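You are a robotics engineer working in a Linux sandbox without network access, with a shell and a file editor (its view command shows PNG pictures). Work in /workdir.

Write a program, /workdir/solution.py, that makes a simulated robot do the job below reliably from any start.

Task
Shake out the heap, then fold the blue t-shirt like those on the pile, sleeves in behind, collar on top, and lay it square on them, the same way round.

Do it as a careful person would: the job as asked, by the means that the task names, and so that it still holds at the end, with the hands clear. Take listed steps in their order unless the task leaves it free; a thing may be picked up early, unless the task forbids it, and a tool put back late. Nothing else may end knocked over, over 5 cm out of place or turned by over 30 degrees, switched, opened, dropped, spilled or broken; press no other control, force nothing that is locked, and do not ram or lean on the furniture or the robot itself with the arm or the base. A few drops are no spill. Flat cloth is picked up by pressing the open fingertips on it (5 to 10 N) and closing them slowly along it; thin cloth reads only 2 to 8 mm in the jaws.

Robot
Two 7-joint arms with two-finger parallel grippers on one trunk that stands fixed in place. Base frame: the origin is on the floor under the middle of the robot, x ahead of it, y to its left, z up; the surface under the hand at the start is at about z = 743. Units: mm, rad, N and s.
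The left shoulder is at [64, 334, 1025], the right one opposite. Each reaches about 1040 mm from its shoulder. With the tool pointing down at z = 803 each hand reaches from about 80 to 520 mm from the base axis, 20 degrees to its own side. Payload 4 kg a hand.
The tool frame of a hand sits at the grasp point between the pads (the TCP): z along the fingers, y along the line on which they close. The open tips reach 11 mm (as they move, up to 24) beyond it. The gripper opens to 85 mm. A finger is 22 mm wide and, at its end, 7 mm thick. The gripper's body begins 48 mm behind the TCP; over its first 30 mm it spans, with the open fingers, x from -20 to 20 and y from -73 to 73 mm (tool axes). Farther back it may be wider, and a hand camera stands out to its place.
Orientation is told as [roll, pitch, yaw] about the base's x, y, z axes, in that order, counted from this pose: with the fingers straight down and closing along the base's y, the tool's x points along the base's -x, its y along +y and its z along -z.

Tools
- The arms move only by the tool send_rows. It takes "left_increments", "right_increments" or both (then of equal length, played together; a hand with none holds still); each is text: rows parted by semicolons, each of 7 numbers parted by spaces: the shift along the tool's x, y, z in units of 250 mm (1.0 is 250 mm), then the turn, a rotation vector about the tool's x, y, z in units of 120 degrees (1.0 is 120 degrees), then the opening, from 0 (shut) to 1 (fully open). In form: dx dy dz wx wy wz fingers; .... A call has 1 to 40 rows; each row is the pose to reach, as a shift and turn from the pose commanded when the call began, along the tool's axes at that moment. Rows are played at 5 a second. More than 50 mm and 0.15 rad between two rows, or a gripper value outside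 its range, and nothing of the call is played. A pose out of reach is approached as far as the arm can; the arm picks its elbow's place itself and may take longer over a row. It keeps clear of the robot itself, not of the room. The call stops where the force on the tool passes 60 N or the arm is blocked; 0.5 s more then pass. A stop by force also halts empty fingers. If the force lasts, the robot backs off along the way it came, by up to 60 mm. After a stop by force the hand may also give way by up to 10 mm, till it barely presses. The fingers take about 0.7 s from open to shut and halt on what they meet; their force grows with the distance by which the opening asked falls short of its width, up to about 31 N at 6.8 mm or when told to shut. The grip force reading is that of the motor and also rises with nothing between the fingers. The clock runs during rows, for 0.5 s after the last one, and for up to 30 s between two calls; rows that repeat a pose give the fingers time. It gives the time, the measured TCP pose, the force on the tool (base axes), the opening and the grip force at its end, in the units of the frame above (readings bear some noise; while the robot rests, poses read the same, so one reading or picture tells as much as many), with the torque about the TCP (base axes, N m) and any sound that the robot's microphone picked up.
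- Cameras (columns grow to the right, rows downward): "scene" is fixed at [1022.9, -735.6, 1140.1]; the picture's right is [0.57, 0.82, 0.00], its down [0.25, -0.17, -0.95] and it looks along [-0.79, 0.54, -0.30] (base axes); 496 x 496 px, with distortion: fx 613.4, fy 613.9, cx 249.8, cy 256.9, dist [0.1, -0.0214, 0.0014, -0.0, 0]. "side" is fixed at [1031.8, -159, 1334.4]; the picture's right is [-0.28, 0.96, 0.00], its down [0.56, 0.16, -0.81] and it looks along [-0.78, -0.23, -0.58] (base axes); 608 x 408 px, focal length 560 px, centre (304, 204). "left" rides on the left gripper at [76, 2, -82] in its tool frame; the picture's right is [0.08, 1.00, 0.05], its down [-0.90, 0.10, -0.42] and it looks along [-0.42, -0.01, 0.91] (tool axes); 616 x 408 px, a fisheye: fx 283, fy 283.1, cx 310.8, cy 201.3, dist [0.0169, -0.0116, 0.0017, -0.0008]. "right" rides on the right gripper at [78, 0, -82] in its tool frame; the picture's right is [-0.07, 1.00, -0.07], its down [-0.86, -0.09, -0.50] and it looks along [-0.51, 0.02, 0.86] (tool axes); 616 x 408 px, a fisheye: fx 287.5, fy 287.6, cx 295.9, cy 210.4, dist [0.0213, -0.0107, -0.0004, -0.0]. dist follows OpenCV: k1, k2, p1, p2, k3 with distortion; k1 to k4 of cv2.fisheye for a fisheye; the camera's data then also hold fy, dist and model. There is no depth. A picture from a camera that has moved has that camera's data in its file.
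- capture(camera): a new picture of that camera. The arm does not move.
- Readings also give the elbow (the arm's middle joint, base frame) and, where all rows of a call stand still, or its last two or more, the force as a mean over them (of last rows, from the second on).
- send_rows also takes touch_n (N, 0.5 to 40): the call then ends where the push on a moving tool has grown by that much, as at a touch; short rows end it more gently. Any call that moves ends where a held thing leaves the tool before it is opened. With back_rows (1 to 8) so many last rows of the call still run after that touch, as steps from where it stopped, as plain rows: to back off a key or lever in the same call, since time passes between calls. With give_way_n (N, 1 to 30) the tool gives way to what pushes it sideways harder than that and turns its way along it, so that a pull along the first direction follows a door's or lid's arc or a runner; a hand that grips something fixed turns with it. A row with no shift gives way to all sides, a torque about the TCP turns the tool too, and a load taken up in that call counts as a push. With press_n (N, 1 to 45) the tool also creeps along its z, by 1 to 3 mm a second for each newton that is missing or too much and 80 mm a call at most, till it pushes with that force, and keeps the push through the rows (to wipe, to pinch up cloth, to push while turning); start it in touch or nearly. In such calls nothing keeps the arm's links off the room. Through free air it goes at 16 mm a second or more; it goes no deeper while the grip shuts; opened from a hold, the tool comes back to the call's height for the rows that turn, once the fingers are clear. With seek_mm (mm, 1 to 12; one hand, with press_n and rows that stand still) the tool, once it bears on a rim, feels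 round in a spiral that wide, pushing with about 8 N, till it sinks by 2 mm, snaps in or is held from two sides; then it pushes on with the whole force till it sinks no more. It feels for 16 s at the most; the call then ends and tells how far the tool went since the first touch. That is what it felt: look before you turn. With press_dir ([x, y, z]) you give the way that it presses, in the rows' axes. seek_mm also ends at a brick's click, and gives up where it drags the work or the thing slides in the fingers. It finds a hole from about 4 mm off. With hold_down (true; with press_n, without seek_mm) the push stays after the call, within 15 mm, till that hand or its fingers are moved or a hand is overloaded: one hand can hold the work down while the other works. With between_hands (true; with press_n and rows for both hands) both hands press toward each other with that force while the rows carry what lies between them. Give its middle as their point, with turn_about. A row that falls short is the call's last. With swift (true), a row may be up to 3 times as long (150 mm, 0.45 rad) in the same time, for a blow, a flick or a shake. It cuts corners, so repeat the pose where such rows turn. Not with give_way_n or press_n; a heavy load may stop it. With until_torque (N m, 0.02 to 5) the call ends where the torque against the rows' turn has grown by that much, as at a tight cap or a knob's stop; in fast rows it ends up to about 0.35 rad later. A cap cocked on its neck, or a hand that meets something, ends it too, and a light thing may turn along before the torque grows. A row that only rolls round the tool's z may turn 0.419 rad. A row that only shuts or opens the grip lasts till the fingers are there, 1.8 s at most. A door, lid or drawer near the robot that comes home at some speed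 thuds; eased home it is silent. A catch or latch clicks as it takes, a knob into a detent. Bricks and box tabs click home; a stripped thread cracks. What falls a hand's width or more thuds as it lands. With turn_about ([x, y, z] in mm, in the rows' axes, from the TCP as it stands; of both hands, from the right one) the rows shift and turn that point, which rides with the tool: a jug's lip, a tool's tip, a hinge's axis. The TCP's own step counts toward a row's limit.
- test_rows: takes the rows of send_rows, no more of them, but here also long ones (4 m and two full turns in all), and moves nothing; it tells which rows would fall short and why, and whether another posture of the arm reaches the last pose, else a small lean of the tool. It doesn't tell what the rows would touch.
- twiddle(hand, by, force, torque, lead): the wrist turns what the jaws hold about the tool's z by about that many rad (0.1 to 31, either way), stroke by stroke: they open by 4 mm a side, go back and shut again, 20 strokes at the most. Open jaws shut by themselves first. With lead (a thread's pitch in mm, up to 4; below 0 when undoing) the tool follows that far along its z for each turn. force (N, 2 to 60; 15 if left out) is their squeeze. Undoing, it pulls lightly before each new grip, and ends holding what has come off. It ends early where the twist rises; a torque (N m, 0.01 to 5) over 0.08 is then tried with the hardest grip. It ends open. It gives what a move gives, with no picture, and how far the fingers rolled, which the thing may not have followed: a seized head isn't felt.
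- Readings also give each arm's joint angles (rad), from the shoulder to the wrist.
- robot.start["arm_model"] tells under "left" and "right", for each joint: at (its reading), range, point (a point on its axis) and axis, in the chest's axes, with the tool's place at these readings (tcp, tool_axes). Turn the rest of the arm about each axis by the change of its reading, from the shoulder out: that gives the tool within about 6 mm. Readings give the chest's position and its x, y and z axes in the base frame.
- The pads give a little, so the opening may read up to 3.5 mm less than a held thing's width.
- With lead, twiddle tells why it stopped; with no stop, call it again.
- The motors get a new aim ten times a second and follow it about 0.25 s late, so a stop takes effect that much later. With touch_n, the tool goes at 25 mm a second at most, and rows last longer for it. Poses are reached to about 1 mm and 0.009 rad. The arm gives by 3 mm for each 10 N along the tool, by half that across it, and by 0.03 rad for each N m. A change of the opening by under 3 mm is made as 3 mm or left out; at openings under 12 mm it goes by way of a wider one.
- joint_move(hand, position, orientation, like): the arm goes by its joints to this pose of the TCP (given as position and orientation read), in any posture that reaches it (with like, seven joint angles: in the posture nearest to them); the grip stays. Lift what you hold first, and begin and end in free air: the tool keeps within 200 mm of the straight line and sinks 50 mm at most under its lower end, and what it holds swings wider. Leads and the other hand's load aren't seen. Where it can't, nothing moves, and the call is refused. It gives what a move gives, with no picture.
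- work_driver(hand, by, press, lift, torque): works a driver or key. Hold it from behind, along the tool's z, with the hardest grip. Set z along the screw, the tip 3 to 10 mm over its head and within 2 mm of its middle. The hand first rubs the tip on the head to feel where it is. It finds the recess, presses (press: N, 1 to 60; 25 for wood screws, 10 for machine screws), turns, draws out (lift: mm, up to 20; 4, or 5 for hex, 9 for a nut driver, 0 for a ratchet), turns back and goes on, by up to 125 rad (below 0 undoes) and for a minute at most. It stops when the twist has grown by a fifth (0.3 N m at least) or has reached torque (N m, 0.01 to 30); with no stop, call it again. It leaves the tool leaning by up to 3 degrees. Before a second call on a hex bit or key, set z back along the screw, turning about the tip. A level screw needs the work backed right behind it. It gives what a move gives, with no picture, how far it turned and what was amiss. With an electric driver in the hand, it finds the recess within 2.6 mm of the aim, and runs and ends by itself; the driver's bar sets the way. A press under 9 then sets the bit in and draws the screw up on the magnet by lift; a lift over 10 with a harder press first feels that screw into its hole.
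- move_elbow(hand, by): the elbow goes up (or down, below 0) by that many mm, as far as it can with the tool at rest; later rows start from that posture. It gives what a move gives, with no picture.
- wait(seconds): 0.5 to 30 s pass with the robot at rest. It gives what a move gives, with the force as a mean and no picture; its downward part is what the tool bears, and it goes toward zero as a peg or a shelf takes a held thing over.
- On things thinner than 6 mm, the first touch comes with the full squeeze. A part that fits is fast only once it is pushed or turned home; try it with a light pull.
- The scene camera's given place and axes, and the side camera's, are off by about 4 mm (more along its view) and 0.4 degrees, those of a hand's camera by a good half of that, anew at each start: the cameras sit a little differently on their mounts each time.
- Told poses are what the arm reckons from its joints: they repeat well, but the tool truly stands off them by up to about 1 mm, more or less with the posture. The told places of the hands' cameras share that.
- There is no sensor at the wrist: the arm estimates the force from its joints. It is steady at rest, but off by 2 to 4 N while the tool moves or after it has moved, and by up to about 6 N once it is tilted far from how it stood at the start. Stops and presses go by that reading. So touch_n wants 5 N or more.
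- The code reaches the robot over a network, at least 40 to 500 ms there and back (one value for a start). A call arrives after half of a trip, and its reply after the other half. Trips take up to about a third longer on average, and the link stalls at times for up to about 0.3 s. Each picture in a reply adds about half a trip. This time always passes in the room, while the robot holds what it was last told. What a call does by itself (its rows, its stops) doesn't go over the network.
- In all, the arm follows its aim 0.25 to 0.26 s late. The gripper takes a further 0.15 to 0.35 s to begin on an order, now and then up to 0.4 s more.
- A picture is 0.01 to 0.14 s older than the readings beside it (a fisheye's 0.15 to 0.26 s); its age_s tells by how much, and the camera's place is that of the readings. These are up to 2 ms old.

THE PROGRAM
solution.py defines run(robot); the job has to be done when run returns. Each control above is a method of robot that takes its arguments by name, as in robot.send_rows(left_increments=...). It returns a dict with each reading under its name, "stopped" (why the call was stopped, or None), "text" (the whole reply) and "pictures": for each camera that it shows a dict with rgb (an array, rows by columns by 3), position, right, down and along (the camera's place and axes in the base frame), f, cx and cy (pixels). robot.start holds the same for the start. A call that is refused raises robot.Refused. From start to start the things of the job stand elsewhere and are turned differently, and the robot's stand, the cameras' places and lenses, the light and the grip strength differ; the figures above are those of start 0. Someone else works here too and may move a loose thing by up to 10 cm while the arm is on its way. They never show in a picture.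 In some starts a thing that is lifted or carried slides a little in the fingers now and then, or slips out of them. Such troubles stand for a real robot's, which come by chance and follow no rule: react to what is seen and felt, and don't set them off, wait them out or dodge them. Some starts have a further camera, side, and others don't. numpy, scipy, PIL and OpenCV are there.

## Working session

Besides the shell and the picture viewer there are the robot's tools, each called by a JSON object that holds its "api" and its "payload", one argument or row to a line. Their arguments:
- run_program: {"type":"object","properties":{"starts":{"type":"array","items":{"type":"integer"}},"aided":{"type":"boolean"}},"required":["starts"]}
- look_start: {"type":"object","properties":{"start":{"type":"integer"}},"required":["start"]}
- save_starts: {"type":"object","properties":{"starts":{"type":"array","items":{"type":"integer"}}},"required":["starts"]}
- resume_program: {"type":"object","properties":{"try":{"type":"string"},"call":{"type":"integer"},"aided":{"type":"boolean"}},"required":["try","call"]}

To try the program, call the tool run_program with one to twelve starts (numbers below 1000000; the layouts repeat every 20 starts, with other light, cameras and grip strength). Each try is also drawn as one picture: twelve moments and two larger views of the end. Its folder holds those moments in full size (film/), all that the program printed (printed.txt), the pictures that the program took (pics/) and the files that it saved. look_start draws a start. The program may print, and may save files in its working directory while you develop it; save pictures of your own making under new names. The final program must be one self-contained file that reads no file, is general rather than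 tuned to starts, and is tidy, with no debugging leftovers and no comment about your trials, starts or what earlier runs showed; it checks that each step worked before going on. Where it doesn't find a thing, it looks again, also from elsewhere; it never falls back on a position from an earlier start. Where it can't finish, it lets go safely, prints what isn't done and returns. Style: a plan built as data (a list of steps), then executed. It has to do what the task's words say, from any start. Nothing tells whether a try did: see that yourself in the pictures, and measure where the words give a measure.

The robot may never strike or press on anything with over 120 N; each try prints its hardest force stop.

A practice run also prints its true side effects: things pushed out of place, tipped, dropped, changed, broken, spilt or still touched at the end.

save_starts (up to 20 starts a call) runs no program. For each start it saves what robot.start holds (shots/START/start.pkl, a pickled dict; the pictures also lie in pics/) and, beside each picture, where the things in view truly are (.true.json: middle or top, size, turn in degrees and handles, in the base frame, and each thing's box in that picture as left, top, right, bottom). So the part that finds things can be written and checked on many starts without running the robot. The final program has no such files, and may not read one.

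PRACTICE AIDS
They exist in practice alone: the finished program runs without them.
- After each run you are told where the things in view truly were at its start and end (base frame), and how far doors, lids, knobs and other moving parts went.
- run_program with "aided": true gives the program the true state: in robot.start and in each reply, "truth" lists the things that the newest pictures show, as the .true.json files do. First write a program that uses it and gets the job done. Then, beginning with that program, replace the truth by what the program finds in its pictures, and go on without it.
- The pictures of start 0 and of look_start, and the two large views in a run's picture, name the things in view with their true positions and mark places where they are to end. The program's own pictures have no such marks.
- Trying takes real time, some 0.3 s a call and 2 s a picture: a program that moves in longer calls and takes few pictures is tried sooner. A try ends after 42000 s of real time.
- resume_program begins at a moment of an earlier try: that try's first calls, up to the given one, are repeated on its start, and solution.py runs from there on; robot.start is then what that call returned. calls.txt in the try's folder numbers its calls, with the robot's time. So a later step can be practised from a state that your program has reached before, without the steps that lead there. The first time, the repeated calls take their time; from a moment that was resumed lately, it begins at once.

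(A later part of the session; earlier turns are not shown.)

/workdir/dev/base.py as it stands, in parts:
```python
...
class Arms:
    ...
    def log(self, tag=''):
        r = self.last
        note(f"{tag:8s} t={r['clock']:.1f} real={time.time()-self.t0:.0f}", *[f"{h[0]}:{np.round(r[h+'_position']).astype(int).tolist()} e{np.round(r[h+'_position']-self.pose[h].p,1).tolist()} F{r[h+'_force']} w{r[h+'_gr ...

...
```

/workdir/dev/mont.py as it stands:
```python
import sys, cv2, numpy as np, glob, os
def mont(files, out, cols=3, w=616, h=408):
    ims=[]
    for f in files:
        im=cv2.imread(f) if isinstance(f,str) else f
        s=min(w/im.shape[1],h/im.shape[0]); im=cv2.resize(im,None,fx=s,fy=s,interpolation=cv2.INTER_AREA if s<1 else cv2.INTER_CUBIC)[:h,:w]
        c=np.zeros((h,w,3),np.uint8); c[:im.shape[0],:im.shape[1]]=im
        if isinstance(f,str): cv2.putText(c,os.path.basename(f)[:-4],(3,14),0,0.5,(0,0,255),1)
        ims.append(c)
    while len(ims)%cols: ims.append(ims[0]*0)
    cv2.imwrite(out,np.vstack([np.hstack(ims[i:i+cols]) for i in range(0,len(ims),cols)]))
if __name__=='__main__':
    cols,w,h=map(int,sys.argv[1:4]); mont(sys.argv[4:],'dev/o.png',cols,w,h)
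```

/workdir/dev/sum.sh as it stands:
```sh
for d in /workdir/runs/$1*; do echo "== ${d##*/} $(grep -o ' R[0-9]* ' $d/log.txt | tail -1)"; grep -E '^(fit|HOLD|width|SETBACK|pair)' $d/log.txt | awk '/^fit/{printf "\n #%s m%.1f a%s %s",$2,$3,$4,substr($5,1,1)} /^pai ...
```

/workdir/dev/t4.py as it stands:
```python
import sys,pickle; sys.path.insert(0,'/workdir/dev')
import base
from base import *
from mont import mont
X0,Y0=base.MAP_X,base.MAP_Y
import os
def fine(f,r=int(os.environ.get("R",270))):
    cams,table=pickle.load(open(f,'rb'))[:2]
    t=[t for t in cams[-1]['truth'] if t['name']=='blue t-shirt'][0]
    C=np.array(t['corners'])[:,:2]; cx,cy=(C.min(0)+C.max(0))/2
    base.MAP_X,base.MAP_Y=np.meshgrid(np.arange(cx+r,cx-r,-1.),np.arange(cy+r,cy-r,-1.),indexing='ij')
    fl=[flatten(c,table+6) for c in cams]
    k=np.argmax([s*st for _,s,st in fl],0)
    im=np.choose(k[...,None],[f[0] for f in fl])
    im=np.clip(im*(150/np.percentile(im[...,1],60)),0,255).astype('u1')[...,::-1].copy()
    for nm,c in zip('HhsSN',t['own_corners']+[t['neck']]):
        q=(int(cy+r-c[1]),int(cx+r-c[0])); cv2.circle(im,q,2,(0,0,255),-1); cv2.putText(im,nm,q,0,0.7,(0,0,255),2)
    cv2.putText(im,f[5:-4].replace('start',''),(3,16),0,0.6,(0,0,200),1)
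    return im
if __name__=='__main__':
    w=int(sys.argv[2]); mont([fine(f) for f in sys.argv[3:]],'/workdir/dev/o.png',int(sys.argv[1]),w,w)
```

View /workdir/dev/o.png

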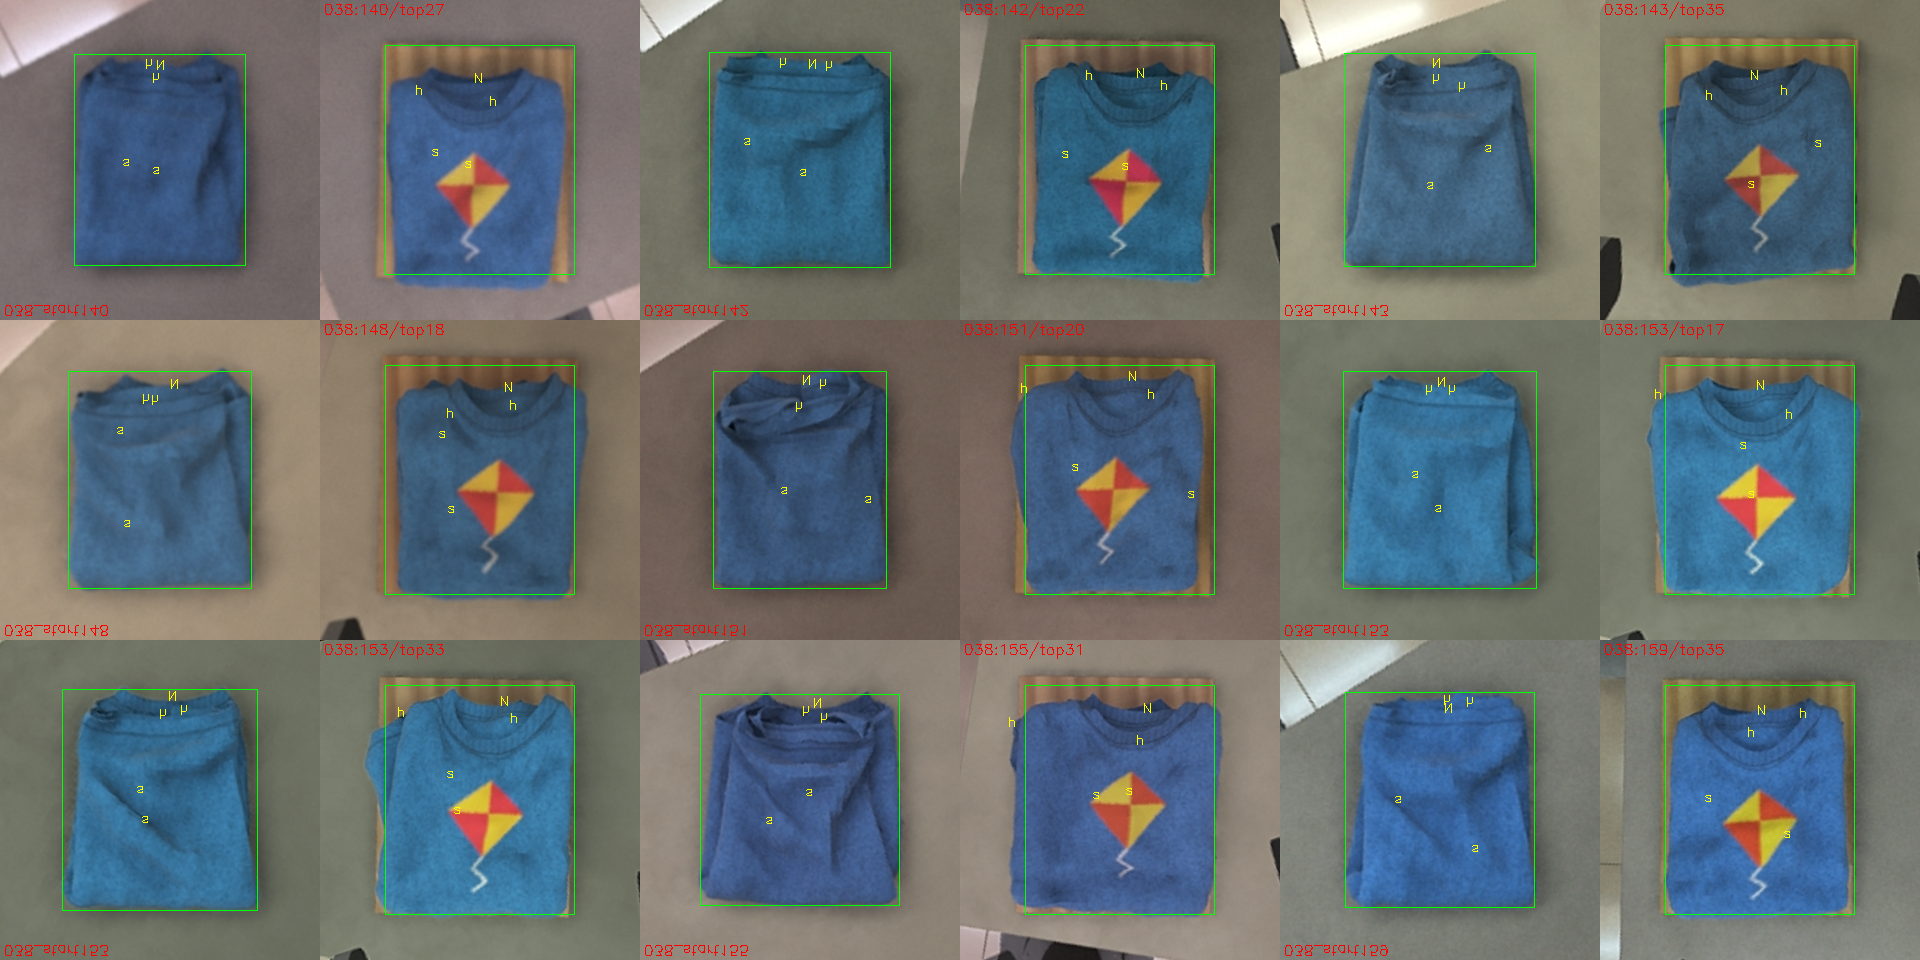

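```bash
cd /workdir; python3 - <<'EOF'
import glob,re,numpy as np
L2=[]
for f in sorted(glob.glob('runs/038*/log.txt')):
    L=open(f).read().split('\n'); last=None; pend=False; F=[]
    table=float([l for l in L if l.startswith('table')][0].split()[1])
    for i,l in enumerate(L):
        if l.startswith(' truth map'):
            a=np.array(eval(re.search(r'\[\[.*\]\]',l).group(0))); n=int(l.split()[2])
            if pend:
                left=np.array([-np.sin(.5),np.cos(.5),0])
                print(f[10:18],n,'moved',((a-last)@left).round(),'z',(last[:2,2]-table).round(1),(a[:,2].min()-table).round(1),pend[:120]); pend=False; L2+=[f'{f[:-8]}/map{n-1:02d}.pkl',f'{f[:-8]}/map{n:02d}.pkl']
            last=a
        if l.startswith('stroke '): pend=L[i+1]
open('/tmp/l','w').write(' '.join(L2))
EOF
R=290 python3 dev/t4.py 6 300 $(cut -d' ' -f1-18 /tmp/l); sh dev/sum.sh 038; grep -h -B12 '^stroked' runs/038*/log.txt | grep -E '^(fit|stroked)' | cut -c1-20 | paste - -
```

```text
tart140/ 15 moved [76. 79. 16. 13. -8.] z [23.1 10.1] 2.1   527 R2791 r[729, -335, 769] e2 F-0.1 w20.4 J-0.1,1.2,-1.1 
tart142/ 12 moved [ 92. 103.  16.  14. -15.] z [12.4  6.4] 4.4   352 R1768 r[738, -305, 760] e2 F2.0 w19.6 J-0.1,1.2,-1.1 
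tart143/ 14 moved [111. 129.  13.  14. -16.] z [17.5  7.5] 3.5   420 R2479 r[752, -332, 775] e1 F-0.5 w20.4 J0.1,1.3,-1.1 
tart143/ 21 moved [101.  13.  -1. -61.  -1.] z [21.5  8.5] 1.5   643 R3507 r[741, -317, 775] e1 F-1.5 w19.6 J-0.1,1.3,-1.1 
tart143/ 30 moved [122.   3.   0.  10.   0.] z [17.5  8.5] 4.5   926 R4801 r[755, -332, 775] e1 F-1.7 w20.4 J-0.4,1.3,-1.2 
tart147/ 16 moved [62. 49. -3.  8. -2.] z [2.1 2.1] 2.1   485 R2839 r[798, -221, 764] e1 F1.3 w20.3 J-0.2,1.4,-1.1 
tart149/ 12 moved [122. 142.  34.  24. -17.] z [7.7 7.7] 6.7   364 R1785 r[724, -346, 770] e1 F0.5 w20.0 J0.0,1.2,-1.0 
tart149/ 21 moved [126. 147.  26.  25. -20.] z [16.7 11.7] 6.7   640 R3177 r[723, -354, 770] e1 F1.2 w19.6 J-0.3,1.2,-1.2 
tart149/ 36 moved [121. 133.  22.  16. -24.] z [5.7 6.7] 0.7   1149 R5634 r[715, -348, 770] e0 F3.6 w20.4 J-0.2,1.2,-1.1 
tart153/ 28 moved [59.  4.  0. 10. -0.] z [8.2 7.2] 4.2   802 R4446 r[724, -438, 769] e1 F0.9 w19.4 J0.1,1.2,-0.9 
tart154/ 13 moved [85.  6.  0.  7. -1.] z [7.1 7.1] 3.1   450 R2226 r[735, -384, 771] e2 F1.1 w19.6 J0.1,1.2,-0.9 
tart154/ 16 moved [-19. -86. -11.  -8.   0.] z [17.1  8.1] 3.1   508 R2452 r[724, -362, 771] e1 F-0.4 w20.4 J-0.1,1.2,-1.1 
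tart154/ 25 moved [94.  3.  1. 12.  0.] z [10.1  7.1] 6.1   838 R3932 r[725, -367, 771] e1 F0.1 w19.6 J-0.2,1.2,-1.1 
tart154/ 28 moved [-142. -126.   -1.  -19.   35.] z [25.1 16.1] 6.1   899 R4150 r[712, -345, 771] e2 F-1.3 w19.6 J0.1,1.2,-1.0 
tart155/ 18 moved [87. 93.  9. 14. -9.] z [18.7 10.7] 1.7   648 R3608 r[778, -250, 764] e2 F-0.8 w19.9 J-0.3,1.4,-1.2 
tart156/ 18 moved [-41. -44.  -0.  -1.   0.] z [15.7  5.7] 3.7   586 R3172 r[763, -305, 767] e2 F-0.9 w19.6 J0.2,1.4,-1.1 
tart156/ 36 moved [73. 85. -5. 20. -7.] z [18.7  3.7] 1.7   1250 R6403 r[777, -324, 767] e2 F-0.7 w19.6 J-0.1,1.4,-1.1 
tart159/ 12 moved [45. 23.  2. 10. -3.] z [7.5 8.5] 4.5   369 R2122 r[739, -345, 771] e1 F0.0 w19.7 J-0.1,1.3,-1.1 
tart159/ 15 moved [-136. -140.  -15.  -20.   41.] z [14.5 14.5] 6.5   428 R2351 r[724, -316, 771] e1 F-0.2 w20.5 J0.2,1.2,-1.0 
tart159/ 30 moved [72.  0.  0. 12.  0.] z [5.5 4.5] 2.5   974 R5357 r[730, -333, 771] e1 F-0.2 w20.5 J-0.0,1.2,-1.0 
== 038_start140  R4992 
 #4 m26.8 a0.30 T >trail/ f0 #5 m22.7 a0.37 F >/0 f25 w500 #6 m18.0 a0.67 F >trail/ f25 #7 m20.6 a0.39 F >/0 f39 w490 #8 m20.6 a0.56 F >trail/ f39 #9 m21.7 a0.31 F >/0 f36 w474 #10 m17.8 a0.52 F >/1 f43 w350 #11 m7.6 a0.89 F >0/2 f-85 w251 #12 m3.9 a0.92 F >0/3 f28 w251 #13 m3.4 a0.94 F !straight #16 m9.3 a0.75 F >1/0 f37 w268 #17 m11.2 a0.71 T >1/1 f30 w272 #18 m9.2 a0.83 T >1/2 f28 w274 #19 m10.2 a0.80 T >2/3 f29 w251 #20 m4.1 a0.94 F >0/4 f29 w251 #21 m3.8 a0.96 F !pile
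== 038_start142  R3287 
 #4 m22.5 a0.35 F >/0 f40 w445 #5 m22.7 a0.55 T >/1 f56 w354 #6 m5.9 a0.92 F >3/2 f66 w353 #7 m3.9 a0.95 T >1/3 f-54 w294 #8 m5.5 a0.91 T >0/4 f26 w251 #9 m3.6 a0.95 F >0/5 f26 w251 #10 m3.2 a1.00 F !straight #13 m9.1 a0.78 F >1/0 f41 w249 #14 m5.5 a0.92 T >0/1 f32 w251 #15 m3.7 a0.98 F >0/2 f27 w251 #16 m3.1 a1.00 F
== 038_start143  R5509 
 #4 m24.6 a0.29 F >trail/ f0 #5 m19.5 a0.42 F >/0 f31 w505 #6 m18.7 a0.67 F >/1 f90 w213 #7 m14.1 a0.63 F >/2 f24 w265 #8 m11.2 a0.78 T >3/3 f-51 w334 #9 m5.3 a0.95 T >1/4 f-47 w291 #10 m6.4 a0.91 T >0/5 f29 w251 #11 m4.2 a0.93 F >0/6 f28 w251 #12 m4.3 a0.96 F !straight #15 m9.9 a0.73 F >3/0 f-29 w339 #16 m6.3 a0.92 T >1/1 f-43 w251 #17 m5.5 a0.89 T >0/2 f27 w251 #18 m3.9 a0.94 F >0/3 f27 w251 #19 m4.1 a0.95 F !straight #23 m10.3 a0.71 F >1/0 f33 w188 #24 m13.7 a0.72 T >3/1 f96 w311 #25 m5.0 a0.94 T >1/2 f-40 w290 #26 m3.9 a0.97 T >0/3 f25 w251 #27 m3.9 a0.94 F >0/4 f31 w251 #28 m4.1 a0.96 F !pile
== 038_start147  R5210 
 #4 m22.7 a0.27 F >/0 f31 w374 #5 m23.0 a0.42 F >/1 f-94 w277 #6 m5.6 a0.89 F >4/2 f-50 w282 #7 m6.7 a0.89 F >0/3 f-73 w251 #8 m6.6 a0.92 F >0/4 f32 w251 #9 m5.8 a0.92 F >0/5 f26 w251 #10 m7.0 a0.92 F >1/6 f21 w305 #11 m6.8 a0.89 T >0/7 f24 w251 #12 m8.0 a0.84 F >0/8 f29 w251 #14 m5.1 a0.91 F !straight #17 m11.2 a0.72 F >1/0 f34 w270 #18 m7.7 a0.85 T >0/1 f29 w251 #19 m6.0 a0.89 F >0/2 f27 w252 #20 m5.5 a0.91 F >0/3 f29 w251 #21 m5.7 a0.90 F >1/4 f26 w294 #22 m8.6 a0.80 T >0/5 f14 w251 #23 m9.2 a0.83 F >1/6 f28 w316 #25 m5.2 a0.94 T >0/7 f27 w251 #26 m5.7 a0.90 F >0/8 f29 w251 #27 m5.6 a0.93 F >0/9 f29 w251 #28 m4.8 a0.94 F !cloth
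== 038_start148  R3551 
 #4 m21.6 a0.38 F >/0 f30 w444 #5 m25.6 a0.41 T >/1 f79 w314 #6 m18.6 a0.63 F >/2 f-74 w314 #7 m17.8 a0.69 F >/3 f63 w321 #8 m11.3 a0.84 T >3/4 f-88 w331 #9 m6.7 a0.89 T >1/5 f-34 w300 #10 m5.6 a0.92 T >0/6 f27 w251 #11 m3.9 a0.95 F >0/7 f30 w251 #12 m3.7 a0.97 F !pile
== 038_start149  R5667 
 #4 m21.4 a0.33 F >/0 f27 w437 #5 m20.4 a0.55 T >/1 f47 w269 #6 m5.8 a0.91 F >3/2 f59 w355 #7 m5.2 a0.93 T >1/3 f-47 w297 #8 m4.8 a0.92 T >0/4 f27 w251 #9 m3.5 a0.98 F >0/5 f27 w251 #10 m3.4 a1.00 F !straight #13 m8.8 a0.80 F >3/0 f-23 w345 #14 m7.9 a0.90 T >1/1 f-39 w241 #15 m9.8 a0.82 T >1/2 f31 w230 #16 m8.9 a0.84 T >0/3 f29 w251 #17 m7.2 a0.85 F >0/4 f29 w251 #19 m4.0 a0.98 F !straight #22 m9.6 a0.77 F >3/0 f-22 w346 #23 m9.6 a0.89 T >1/1 f-37 w227 #24 m10.1 a0.82 T >1/2 f31 w216 #25 m9.9 a0.80 T >1/3 f30 w226 #26 m11.4 a0.78 T >2/4 f26 w251 #27 m6.6 a0.85 F >2/5 f15 w251 #29 m12.2 a0.80 F >3/6 f-47 w363 #30 m8.9 a0.78 T >1/7 f-61 w237 #31 m9.2 a0.78 T >2/8 f26 w251 #32 m5.7 a0.88 F >0/9 f21 w251 #33 m4.9 a0.91 F >0/10 f26 w251 #34 m4.4 a0.93 F !straight
== 038_start151  R3460 
 #4 m21.6 a0.33 T >/0 f44 w485 #5 m24.2 a0.55 T >trail/ f44 #6 m25.4 a0.37 T >/0 f37 w460 #7 m19.3 a0.60 T >/1 f84 w307 #8 m9.2 a0.86 T >1/2 f31 w303 #9 m9.9 a0.83 T >1/3 f29 w304 #10 m9.2 a0.85 T >1/4 f32 w307 #11 m6.5 a0.92 T >0/5 f29 w251 #12 m5.5 a0.90 F >0/6 f30 w251 #13 m5.4 a0.94 F >0/7 f26 w251 #14 m4.6 a0.95 F !pile
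== 038_start153  R5168 
 #4 m21.1 a0.34 F >/0 f31 w378 #5 m19.9 a0.50 F >trail/ f31 #6 m18.0 a0.36 F >/0 f39 w451 #7 m15.1 a0.71 T >1/1 f-81 w304 #8 m5.8 a0.92 T >0/2 f29 w251 #9 m10.4 a0.87 F >0/3 f26 w251 #11 m3.7 a0.99 F !pile #20 m25.2 a0.37 T >/0 f53 w424 #21 m20.3 a0.55 F >/1 f92 w201 #22 m14.0 a0.67 F >3/2 f105 w341 #23 m9.9 a0.79 T >1/3 f-68 w291 #24 m5.2 a0.94 T >0/4 f28 w251 #25 m3.6 a0.97 F >0/5 f29 w251 #26 m3.2 a0.99 F !pile
== 038_start154  R4195 
 #4 m23.4 a0.29 F >trail/ f0 #5 m19.2 a0.46 F >/0 f30 w475 #6 m20.1 a0.58 F >/1 f58 w317 #7 m10.4 a0.85 T >3/2 f-95 w328 #8 m7.8 a0.88 T >1/3 f-35 w292 #9 m5.2 a0.94 T >0/4 f30 w251 #10 m3.8 a0.96 F >0/5 f31 w251 #11 m3.7 a0.98 F !cloth #19 m22.2 a0.31 F >/0 f27 w451 #20 m16.7 a0.60 F >/1 f92 w304 #21 m6.9 a0.85 T >0/2 f28 w251 #22 m3.9 a0.94 F >0/3 f26 w251 #23 m4.0 a0.96 F !straight
== 038_start155  R5647 
 #4 m26.9 a0.29 T >trail/ f0 #5 m21.0 a0.41 F >/0 f20 w459 #6 m17.5 a0.67 F >/1 f66 w430 #7 m14.7 a0.66 F >1/2 f92 w324 #8 m10.5 a0.75 F >2/3 f-64 w251 #9 m9.5 a0.75 F >1/4 f15 w230 #10 m11.3 a0.77 T >1/5 f24 w242 #11 m9.3 a0.82 T >1/6 f30 w257 #12 m9.2 a0.84 T >2/7 f25 w251 #13 m9.7 a0.81 F >2/8 f21 w251 #15 m5.9 a0.90 F >0/9 f26 w251 #16 m4.5 a0.95 F !straight #19 m10.1 a0.74 F >1/0 f37 w266 #20 m11.9 a0.73 T >1/1 f31 w254 #21 m9.1 a0.82 T >1/2 f26 w260 #22 m8.2 a0.84 T >0/3 f34 w251 #23 m7.1 a0.86 F >0/4 f24 w251 #25 m4.8 a0.92 F !pile
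== 038_start156  R6431 
 #4 m24.2 a0.34 T >/0 f43 w403 #5 m18.8 a0.53 T >/1 f62 w324 #6 m17.9 a0.68 F >/2 f-77 w367 #7 m16.6 a0.68 F >/3 f67 w317 #8 m12.7 a0.78 T >3/4 f-89 w324 #9 m7.6 a0.89 T >1/5 f-49 w292 #10 m5.9 a0.90 T >0/6 f28 w251 #11 m5.5 a0.87 F >0/7 f29 w251 #12 m5.0 a0.90 F >0/8 f27 w251 #13 m4.8 a0.95 F >0/9 f29 w251 #14 m5.0 a0.95 F !cloth #21 m22.8 a0.37 F >/0 f38 w469 #22 m20.0 a0.55 F >/1 f48 w376 #23 m20.3 a0.36 F >/2 f48 w455 #24 m20.5 a0.28 F >/3 f20 w507 #25 m22.1 a0.31 F >/4 f15 w459 #26 m21.8 a0.51 F >trail/ f15 #27 m21.0 a0.34 F >/0 f39 w452 #28 m22.4 a0.45 F >/1 f71 w305 #29 m15.9 a0.67 T >3/2 f-75 w333 #30 m6.6 a0.91 T >1/3 f-43 w280 #31 m7.6 a0.88 T >0/4 f26 w251 #32 m7.7 a0.84 F >0/5 f29 w251 #34 m5.1 a0.91 F !straight
== 038_start159  R5912 
 #4 m22.8 a0.33 F >/0 f16 w414 #5 m26.7 a0.43 T >/1 f60 w284 #6 m18.3 a0.60 F >/2 f-9 w374 #7 m12.2 a0.62 F >/3 f28 w296 #8 m6.0 a0.89 F >4/4 f-43 w309 #9 m6.7 a0.89 F >0/5 f-77 w251 #10 m3.4 a0.97 F !straight #16 m15.1 a0.47 F >/0 f109 w435 #17 m21.9 a0.33 F >/1 f39 w351 #18 m22.2 a0.29 F >/2 f42 w370 #19 m22.4 a0.30 F >/3 f8 w355 #20 m18.3 a0.68 F >trail/ f8 #21 m23.6 a0.39 F >/0 f42 w444 #22 m17.5 a0.65 F >/1 f88 w242 #23 m17.2 a0.73 T >/2 f32 w270 #24 m15.4 a0.79 T >3/3 f-84 w296 #25 m6.2 a0.88 T >1/4 f-39 w261 #26 m5.4 a0.88 T >0/5 f28 w251 #27 m2.6 a0.97 F >0/6 f27 w251 #28 m2.8 a0.98 F
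fit 12 8.01 0.84 Fal	stroked 13 5.33
fit 23 9.21 0.83 Fal	stroked 24 10.03
fit 17 7.17 0.85 Fal	stroked 18 6.63
fit 27 6.56 0.85 Fal	stroked 28 12.11
fit 9 10.43 0.87 Fal	stroked 10 4.14
fit 13 9.65 0.81 Fal	stroked 14 10.08
fit 23 7.09 0.86 Fal	stroked 24 7.10
fit 32 7.66 0.84 Fal	stroked 33 5.08
```

View /workdir/dev/o.png

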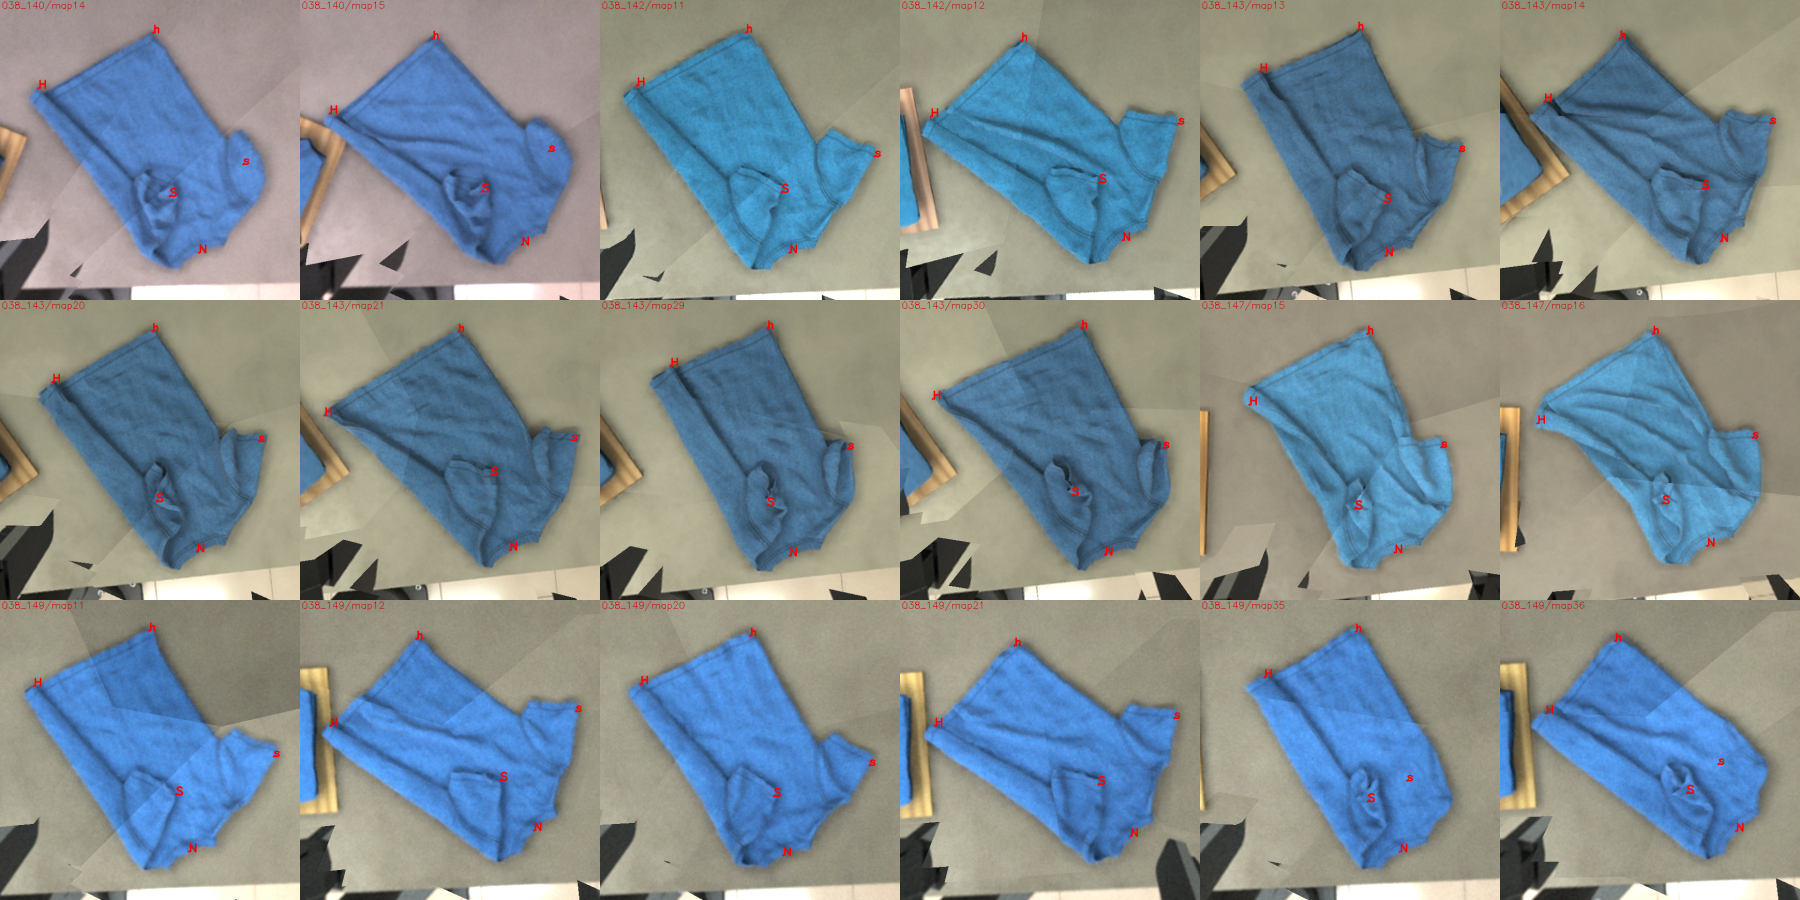

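```bash
cd /workdir && wc -l dev/main.py && sed -n 1,420p dev/main.py
```

```text
1160 dev/main.py
"""Shakes out a t-shirt, folds it like those on the pile and lays it square on them.

The heap is shaken and spread until its outline is that of a shirt lying on its front.
The sleeves are folded onto its back and the hem up to the collar; held by that fold, it is turned over
onto the pile. Each step is checked in a picture, and one that went wrong leads back to an earlier one.
Lengths are in mm and angles in rad, in the base frame.
"""
from collections import namedtuple
from itertools import permutations, takewhile
import pickle, time  # DEV

import cv2
import numpy as np
from scipy import ndimage
from scipy.spatial import cKDTree
from scipy.spatial.transform import Rotation as Rot
np.set_printoptions(precision=1, suppress=True, linewidth=200)  # DEV
T0 = time.time()  # DEV
def note(*a):  # DEV
    with open('log.txt', 'a') as f: print(*[f'{v:.2f}' if isinstance(v, float) else v for v in a], file=f)  # DEV

# The robot.
HANDS = ('left', 'right')
UP = np.array([0.0, 0.0, 1.0])
DOWN = np.diag([-1.0, 1.0, -1.0])
UPPER_ARM, FOREARM, WRIST = 420.8, 314.4, 309.5
OPEN = 85.0
THINNEST = 0.3          # shut jaws read more than this when they hold cloth,
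FIRM = 1.1              # and more than this when they hold enough of it to lift the shirt
NEAREST_X = 355.0       # the left hand stays this far ahead, clear of the right arm,
LIFTING_X = 490.0       # and goes out this far as it rises
SPLAY = 0.55            # the left hand leans away by this much where the hands work close together,
NARROW = (53, -63)      # and they stand this far to the left of the cloth's middle
TAUT = 1.8              # the pull, in N, of cloth stretched between the hands
PRESS = {'left': 4.0, 'right': 1.8}     # fingertips are aimed this far into the table for a pinch
# Sections of a hand: distance behind the TCP, half depth, half width when shut, share of the opening.
HAND_SECTIONS = ((-15, 12, 10, 0.5), (20, 14, 22, 0.5), (50, 22, 35, 0.5), (85, 40, 66, 0),
                 (120, 46, 48, 0), (160, 48, 48, 0), (200, 48, 48, 0))

# The table, and the grid onto which pictures are mapped.
NOMINAL_TABLE = 743.0
BOARD_RIM = 33.0
CELL = 2.0
MAP_X, MAP_Y = np.meshgrid(np.arange(1150, 150, -CELL), np.arange(350, -1250, -CELL), indexing='ij')
MAP = np.stack([MAP_X, MAP_Y], -1)
WORK_AREA = (MAP_X > 380) & (MAP_X < 1000) & (MAP_Y < 100) & (MAP_Y > -1100)
SEARCH_SPOTS = ((450, -750), (450, -430), (550, -150), (550, 50), (750, -350), (750, -700))

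# The shirt: u runs to the right of its middle as seen from the front, v up from the hem.
HEM, CUFF, SEAM, SHOULDER, NECK, MOTIF = (150, 0), (247, 325), (138, 393), (122, 399), (0, 424), (0, 310)
HALF = np.array([HEM, (154, 255), (198, 240), CUFF, SEAM, (66, 420), (55, 435), (25, 424)], float)
PATTERN = np.vstack([HALF, HALF[::-1] * (-1, 1)])
SLEEVE_GRIP = 316       # the v at which a sleeve is taken to be folded in
TAPER = 15.0            # the hem is folded in by this much more, so that its flaps stay shut when it hangs
FACING = 0.5            # cloth is laid out along this heading, so the left hand reaches both its ends


def mirror(point):
    return -point[0], point[1]


# Where the left and the right hand may take a shirt whose outline misses the pattern by no more than misfit.
# The first hold lays it on its front with the collar near; the others bring an earlier one into reach.
# A hold that was used before is used again only on a better fit.
Hold = namedtuple('Hold', 'left right misfit', defaults=[16.3])
BY_SHOULDERS, BY_HEM = Hold(mirror(SHOULDER), SHOULDER, 9.0), Hold(mirror(HEM), HEM)
HOLDS = (BY_SHOULDERS, BY_HEM, Hold(mirror(SHOULDER), SHOULDER), Hold(HEM, CUFF), Hold(CUFF, HEM),
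         Hold(mirror(CUFF), mirror(HEM)), Hold(SHOULDER, mirror(SHOULDER), 10.0), Hold(HEM, mirror(HEM)),
         Hold(SHOULDER, mirror(SHOULDER)), Hold(mirror(HEM), mirror(CUFF)))


class Setback(Exception):
    """A step did not come out as meant."""


class Slip(Setback):
    """The fingers hold no cloth."""


class Blocked(Setback):
    """The arms did not get to the end of a move."""


# ---------------------------------------------------------------- geometry

def unit(v):
    return np.asarray(v, float) / (np.linalg.norm(v) + 1e-12)


def heading(a):
    return np.array([np.cos(a), np.sin(a)])


def angle(v):
    return float(np.arctan2(v[1], v[0]))


def wrap(a, period=2 * np.pi):
    return (a + period / 2) % period - period / 2


def across(v):
    return np.array([-v[1], v[0]])


def at(xy, z):
    return np.array([xy[0], xy[1], z], float)


def distance(a, b):
    return np.linalg.norm(np.subtract(a, b), axis=-1)


def resample(polygon, step):
    ring = np.vstack([polygon, polygon[:1]])
    s = np.r_[0, np.cumsum(distance(ring[1:], ring[:-1]))]
    return np.column_stack([np.interp(np.arange(0, s[-1], step), s, c) for c in ring.T])


class Frame:
    """Axes on the table: v along the direction, u to the left of it."""

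    def __init__(self, origin, direction):
        self.origin, self.direction = np.asarray(origin, float), direction
        self.ahead = heading(direction)
        self.left = across(self.ahead)

    def place(self, u, v):
        return self.origin + self.left * u + self.ahead * v

    def local(self, xy):
        return (xy - self.origin) @ self.left, (xy - self.origin) @ self.ahead


class Box(Frame):
    """The smallest rectangle round some points, with its v axis nearest to a given direction."""

    def __init__(self, points, direction):
        centre, _, degrees = cv2.minAreaRect(points.astype('f4'))
        super().__init__(centre, wrap(direction + wrap(np.radians(degrees) - direction, np.pi / 2)))
        self.points = points
        self.width, self.length = (np.ptp(c) for c in self.local(points))

    def beyond(self, xy):
        u, v = self.local(xy)
        return np.maximum(abs(u) - self.width / 2, abs(v) - self.length / 2)


# ---------------------------------------------------------------- arms

class Pose(namedtuple('Pose', 'p lean turn gap')):
    """The TCP, the way the fingers lean from straight down, the heading of the tool's x, the opening."""

    @property
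    def axes(self):
        swing = Rot.from_rotvec([self.lean[1], -self.lean[0], 0])
        return (swing * Rot.from_euler('z', self.turn + np.pi)).as_matrix() @ DOWN

    @property
    def tips(self):
        """The middle between the fingertips, at the height of their lowest corner."""
        axes = self.axes
        out = 24 - 57 * (1 - np.sqrt(1 - ((self.gap / 2 - 6) / 57) ** 2))
        return self.p + axes[:, 2] * out - UP * (11 * abs(axes[2, 0]) + (self.gap / 2 + 7) * abs(axes[2, 1]))

    def shifted(self, by):
        return self._replace(p=self.p + by)

    def opened(self, gap):
        """Another opening, with the fingertips staying where they are."""
        other = self._replace(gap=gap)
        return other.shifted(self.tips - other.tips)


class Arms:
    """Moves both hands through absolute poses."""

    def __init__(self, robot):
        self.robot = robot
        self.reading = start = robot.start
        self.shoulder, self.pose = {}, {}
        self.gripping = ()
        for hand in HANDS:
            self.shoulder[hand] = np.add(start['chest position'], start['arm_model'][hand]['point'][1])
            wound = start[hand + '_joint angles'][6] * (1 if hand == 'right' else -1)
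            turn = self.bearing(hand, np.array(start[hand + '_position'])) + wound
            self.pose[hand] = Pose(None, None, turn, min(start[hand + '_gripper_width'], OPEN))
            self.sync(hand)

    def sync(self, hand):
        axes = Rot.from_euler('xyz', self.reading[hand + '_orientation']).as_matrix() @ DOWN
        lean = unit(axes[:2, 2]) * np.arccos(np.clip(-axes[2, 2], -1, 1))
        turn = angle(Rot.from_rotvec([-lean[1], lean[0], 0]).apply(axes[:, 0]))
        old = self.pose[hand]
        self.pose[hand] = Pose(np.array(self.reading[hand + '_position']), lean, old.turn + wrap(turn - old.turn), old.gap)

    def holds(self, hand):
        return self.pose[hand].gap == 0 and self.reading[hand + '_gripper_width'] > THINNEST

    def bearing(self, hand, point):
        return angle(point[:2] - self.shoulder[hand][:2])

    def reaches(self, hand, pose):
        """Whether the wrist is in range and, with the elbow up, not bent too far."""
        fingers = pose.axes[:, 2]
        wrist = pose.p - WRIST * fingers - self.shoulder[hand]
        far = np.linalg.norm(wrist)
        if not 270 < far < 718:
            return False
        slant = np.arccos((FOREARM ** 2 + far ** 2 - UPPER_ARM ** 2) / (2 * FOREARM * far))
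        out = wrist / far
        return np.arccos((out * np.cos(slant) - unit(UP - out * out[2]) * np.sin(slant)) @ fingers) < 1.9

    def reach(self, hand, tips, turn=None, lean=(0.0, 0.0), gap=0.0):
        """The pose with the fingertips there, leaning outward as little as the arm allows."""
        bearing = self.bearing(hand, tips)
        turn = bearing if turn is None else np.clip(turn, bearing - 2.3, bearing + 2.3)
        for more in np.arange(0, 1.9, 0.02):
            pose = Pose(np.zeros(3), lean + heading(bearing) * more, turn, gap)
            pose = pose.shifted(tips - pose.tips)
            if self.reaches(hand, pose):
                return pose
        note('unreachable', hand, tips)  # DEV
        raise Setback('a place is out of reach')

    def rows(self, paths):
        texts = {}
        for hand, path in paths.items():
            back = self.pose[hand].axes.T
            rows = [(*(back @ (q.p - self.pose[hand].p) / 250),
                     *(Rot.from_matrix(back @ q.axes).as_rotvec() / np.radians(120)), q.gap / OPEN) for q in path]
            texts[hand + '_increments'] = '; '.join(' '.join(f'{v:.5f}' for v in row) for row in rows)
        return texts

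    def route(self, way, step):
        """Rows through a list of stations, each of which gives a pose for the same hands."""
        paths = {hand: [self.pose[hand]] for hand in way[0]}
        for station in way:
            legs = [(path, path[-1], station[hand]) for hand, path in paths.items()]
            count = int(np.ceil(max(max(distance(a.p, b.p) / step, 1,
                                        np.hypot(distance(a.lean, b.lean) * 1.2, b.turn - a.turn) / 0.12)
                                    for _, a, b in legs)))
            for path, a, b in legs:
                path += [Pose(*(x + (y - x) * (i + 1) / count for x, y in zip(a, b))) for i in range(count)]
        return {hand: path[1:] for hand, path in paths.items()}

    def play(self, paths, **options):
        for first in range(0, max(map(len, paths.values())), 40):
            part = {hand: path[first:first + 40] for hand, path in paths.items()}
            self.reading = self.robot.send_rows(**self.rows(part), **options)
            self.pose.update({hand: path[-1] for hand, path in part.items()})
            stopped = self.reading['stopped']
            short = max(distance(self.reading[hand + '_position'], self.pose[hand].p) for hand in part) > 20
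            r = self.reading  # DEV
            note(f"  {r['clock']:.0f} R{time.time()-T0:.0f}", *[f"{h[0]}{np.round(self.pose[h].tips).astype(int).tolist()} e{distance(r[h+'_position'], self.pose[h].p):.0f} F{r[h+'_force'][2]} w{r[h+'_gripper_width']} J{r[h+'_joint angles'][2]:.1f},{r[h+'_joint angles'][5]:.1f},{r[h+'_joint angles'][6]:.1f}" for h in part], ' '.join(l for l in r['text'].split('\n') if ': [' not in l or 'joint' in l)[:600] if short and 'touch_n' not in options else (stopped or '')[:90])  # DEV
            if stopped or short:
                for hand in part:
                    self.sync(hand)
            if not all(self.holds(hand) for hand in self.gripping):
                raise Slip('the shirt is not in the fingers')
            if stopped and 'touch_n' in options:
                return True
            if stopped and 'left the tool' not in stopped:
                raise Setback('a move was stopped')
            if stopped or short:
                raise Blocked('a move fell short')
        return False

    def move(self, *way, step=44.0, rest=0, **options):
        """Goes through the stations and tells whether a touch ended the move."""
        paths = self.route(way + way[-1:] * rest, step)
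        for _ in range(2):
            try:
                return self.play(paths, **options)
            except Blocked:
                if not self.reading['stopped']:
                    self.raise_elbows()
                done = min(np.argmin([distance(q.p, self.pose[hand].p) for q in path]) for hand, path in paths.items())
                paths = self.route([dict(zip(paths, row)) for row in zip(*paths.values())][done:], step)
        return self.play(paths, **options)

    def raise_elbows(self):
        """Keeps the elbows, which drift sideways, out of the other arm's way."""
        for hand in HANDS[::-1]:
            self.reading = self.robot.move_elbow(hand=hand, by=200)
        note('  elbows', *[self.reading[h + '_joint angles'][2] for h in HANDS], self.reading['stopped'])  # DEV

    def untwist(self, hand):
        """Brings an arm whose wrist or shoulder has flipped over back into its usual posture."""
        joints = self.reading[hand + '_joint angles']
        if joints[5] < 0 or abs(joints[2]) > 1.2:
            usual = [-self.bearing(hand, self.pose[hand].p), 0.2, 0.0, 1.6, 0.0, 1.3, 0.0]
            self.reading = self.robot.joint_move(hand=hand, position=self.reading[hand + '_position'],
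                                                 orientation=self.reading[hand + '_orientation'], like=usual)
            note('untwist', hand, self.reading[hand + '_joint angles'], self.reading['stopped'])  # DEV
            self.sync(hand)

    def can_move(self, *way):
        paths = {hand: [station[hand] for station in way] for hand in way[0]}
        try:
            text = self.robot.test_rows(**self.rows(paths))['text']
        except self.robot.Refused as refusal:
            text = str(refusal)
        if 'every row is in reach' not in text: note('cannot', text[:300])  # DEV
        return 'every row is in reach' in text

    def pinch(self, poses, toward=(0, 0)):
        """Sets the open fingertips on the cloth and shuts them along it, toward one finger if asked."""
        if len(poses) > 1:
            self.move(raised(poses, 70))
            self.raise_elbows()
        self.move(raised(poses, 70), raised(poses, 35), rest=2)
        paths = {}
        for hand, pose in poses.items():
            self.sync(hand)
            paths[hand] = [pose.shifted(UP * height) for height in (14, 4, 0)]
            for i, gap in enumerate([*np.linspace(pose.gap, 0, 7)[1:], 0]):
                # The slight twist keeps a row from waiting for the fingers.
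                twisted = pose.opened(gap)._replace(turn=pose.turn + 0.008 * (1 - i % 2))
                paths[hand].append(twisted.shifted(at(toward, 0) * (pose.gap - gap) / 2))
        self.play(paths)
        if not all(self.reading[hand + '_gripper_width'] > FIRM for hand in poses):
            self.move({hand: self.pose[hand]._replace(gap=pose.gap) for hand, pose in poses.items()}, raised(poses, 70))
            raise Slip('the fingers missed the cloth')
        self.gripping = tuple(poses)

    def release(self, *way, **options):
        self.gripping = ()
        self.move(*way, **options)

    def let_go(self, hand):
        opened = self.pose[hand].opened(45)
        clear = opened.tips + UP * 100
        if hand == 'left':
            clear[:2] = max(clear[0], LIFTING_X), clear[1] + 60
        self.release({hand: opened}, {hand: self.reach(hand, clear, opened.turn, opened.lean, opened.gap)})


def raised(poses, height):
    return {hand: pose.shifted(UP * height) for hand, pose in poses.items()}


class Pair:
    """Both hands as one bar, which faces at right angles to the line between them."""

    def __init__(self, arms, splay=0.0):
        self.arms, self.splay = arms, {'left': splay, 'right': 0.0}
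        left, right = (arms.pose[hand].tips[:2] for hand in HANDS)
        self.centre, self.width, self.facing = (left + right) / 2, distance(left, right), facing_of(left, right)
        self.turn = {hand: arms.pose[hand].turn - self.facing for hand in HANDS}

    def at(self, centre, z, facing, gap=0.0):
        bar = Frame(centre, facing)
        return {hand: self.arms.reach(hand, at(bar.place(side * self.width / 2, 0), z), facing + self.turn[hand],
                                      -bar.left * self.splay[hand], gap)
                for hand, side in zip(HANDS, (1, -1))}


def facing_of(left, right):
    return wrap(angle(left - right) - np.pi / 2)


# ---------------------------------------------------------------- pictures

def to_cell(xy):
    return tuple(np.clip(np.round((MAP[0, 0, i] - xy[..., i]) / CELL).astype(int), 0, MAP.shape[i] - 1) for i in (0, 1))


def contour(mask):
    ring = max(cv2.findContours(mask.astype('u1'), cv2.RETR_EXTERNAL, cv2.CHAIN_APPROX_NONE)[0], key=len)[:, 0]
    return ndimage.gaussian_filter1d(MAP[ring[:, 1], ring[:, 0]], 1.0, axis=0, mode='wrap')


def area(mask):
    return mask.sum() * CELL ** 2


def patches(mask, least):
    """The connected parts of a mask with at least that area, the largest first."""
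    labels, _ = ndimage.label(mask)
    sizes = np.bincount(labels.ravel())[1:] * CELL ** 2
    return [labels == i + 1 for i in np.argsort(-sizes) if sizes[i] >= least]


def is_blue(colour):
    return ndimage.binary_opening(colour[..., 2] > 1.73 * colour[..., 0])


def is_motif(colour):
    return ndimage.binary_opening(colour[..., 0] > 1.6 * colour[..., 2])


class Picture:
    """A picture of the right hand's camera."""

    def __init__(self, arms):
        reply = arms.robot.capture(camera='right')
        self.camera, self.tool = reply['pictures']['right'], arms.pose['right']
        self.eye = np.array(self.camera['position'])
        self.truth = reply.get('truth')  # DEV

    def flatten(self, z, pile=None):
        """Its colours on the grid at that height, as shares of the table's, and how steeply each cell is seen."""
        camera = self.camera
        rays = np.dstack([MAP, np.full(MAP_X.shape, z)]) - self.eye
        x, y, depth = (rays @ camera[name] for name in ('right', 'down', 'along'))
        off = np.hypot(x, y) + 1e-9
        theta = np.arctan2(off, depth)
        scale = theta * np.polyval([*camera['dist'][::-1], 1], theta ** 2) / off
        column, row = camera['f'] * x * scale + camera['cx'], camera['fy'] * y * scale + camera['cy']
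        rows, columns = camera['rgb'].shape[:2]
        seen = (theta < 1.0) & (column > 2) & (column < columns - 3) & (row > 2) & (row < rows - 3)
        seen &= ~self.behind_fingers(rays)
        if pile:
            for height in (z, pile.top):
                seen &= pile.box.beyond(self.eye[:2] + rays[..., :2] * (self.eye[2] - height) / (self.eye[2] - z)) > 16
        colour = cv2.remap(camera['rgb'], column.astype('f4'), row.astype('f4'), cv2.INTER_LINEAR) + 6.0
        return colour / np.median(colour[seen & WORK_AREA], axis=0), seen * -rays[..., 2] / np.linalg.norm(rays, axis=-1)

    def behind_fingers(self, rays):
```

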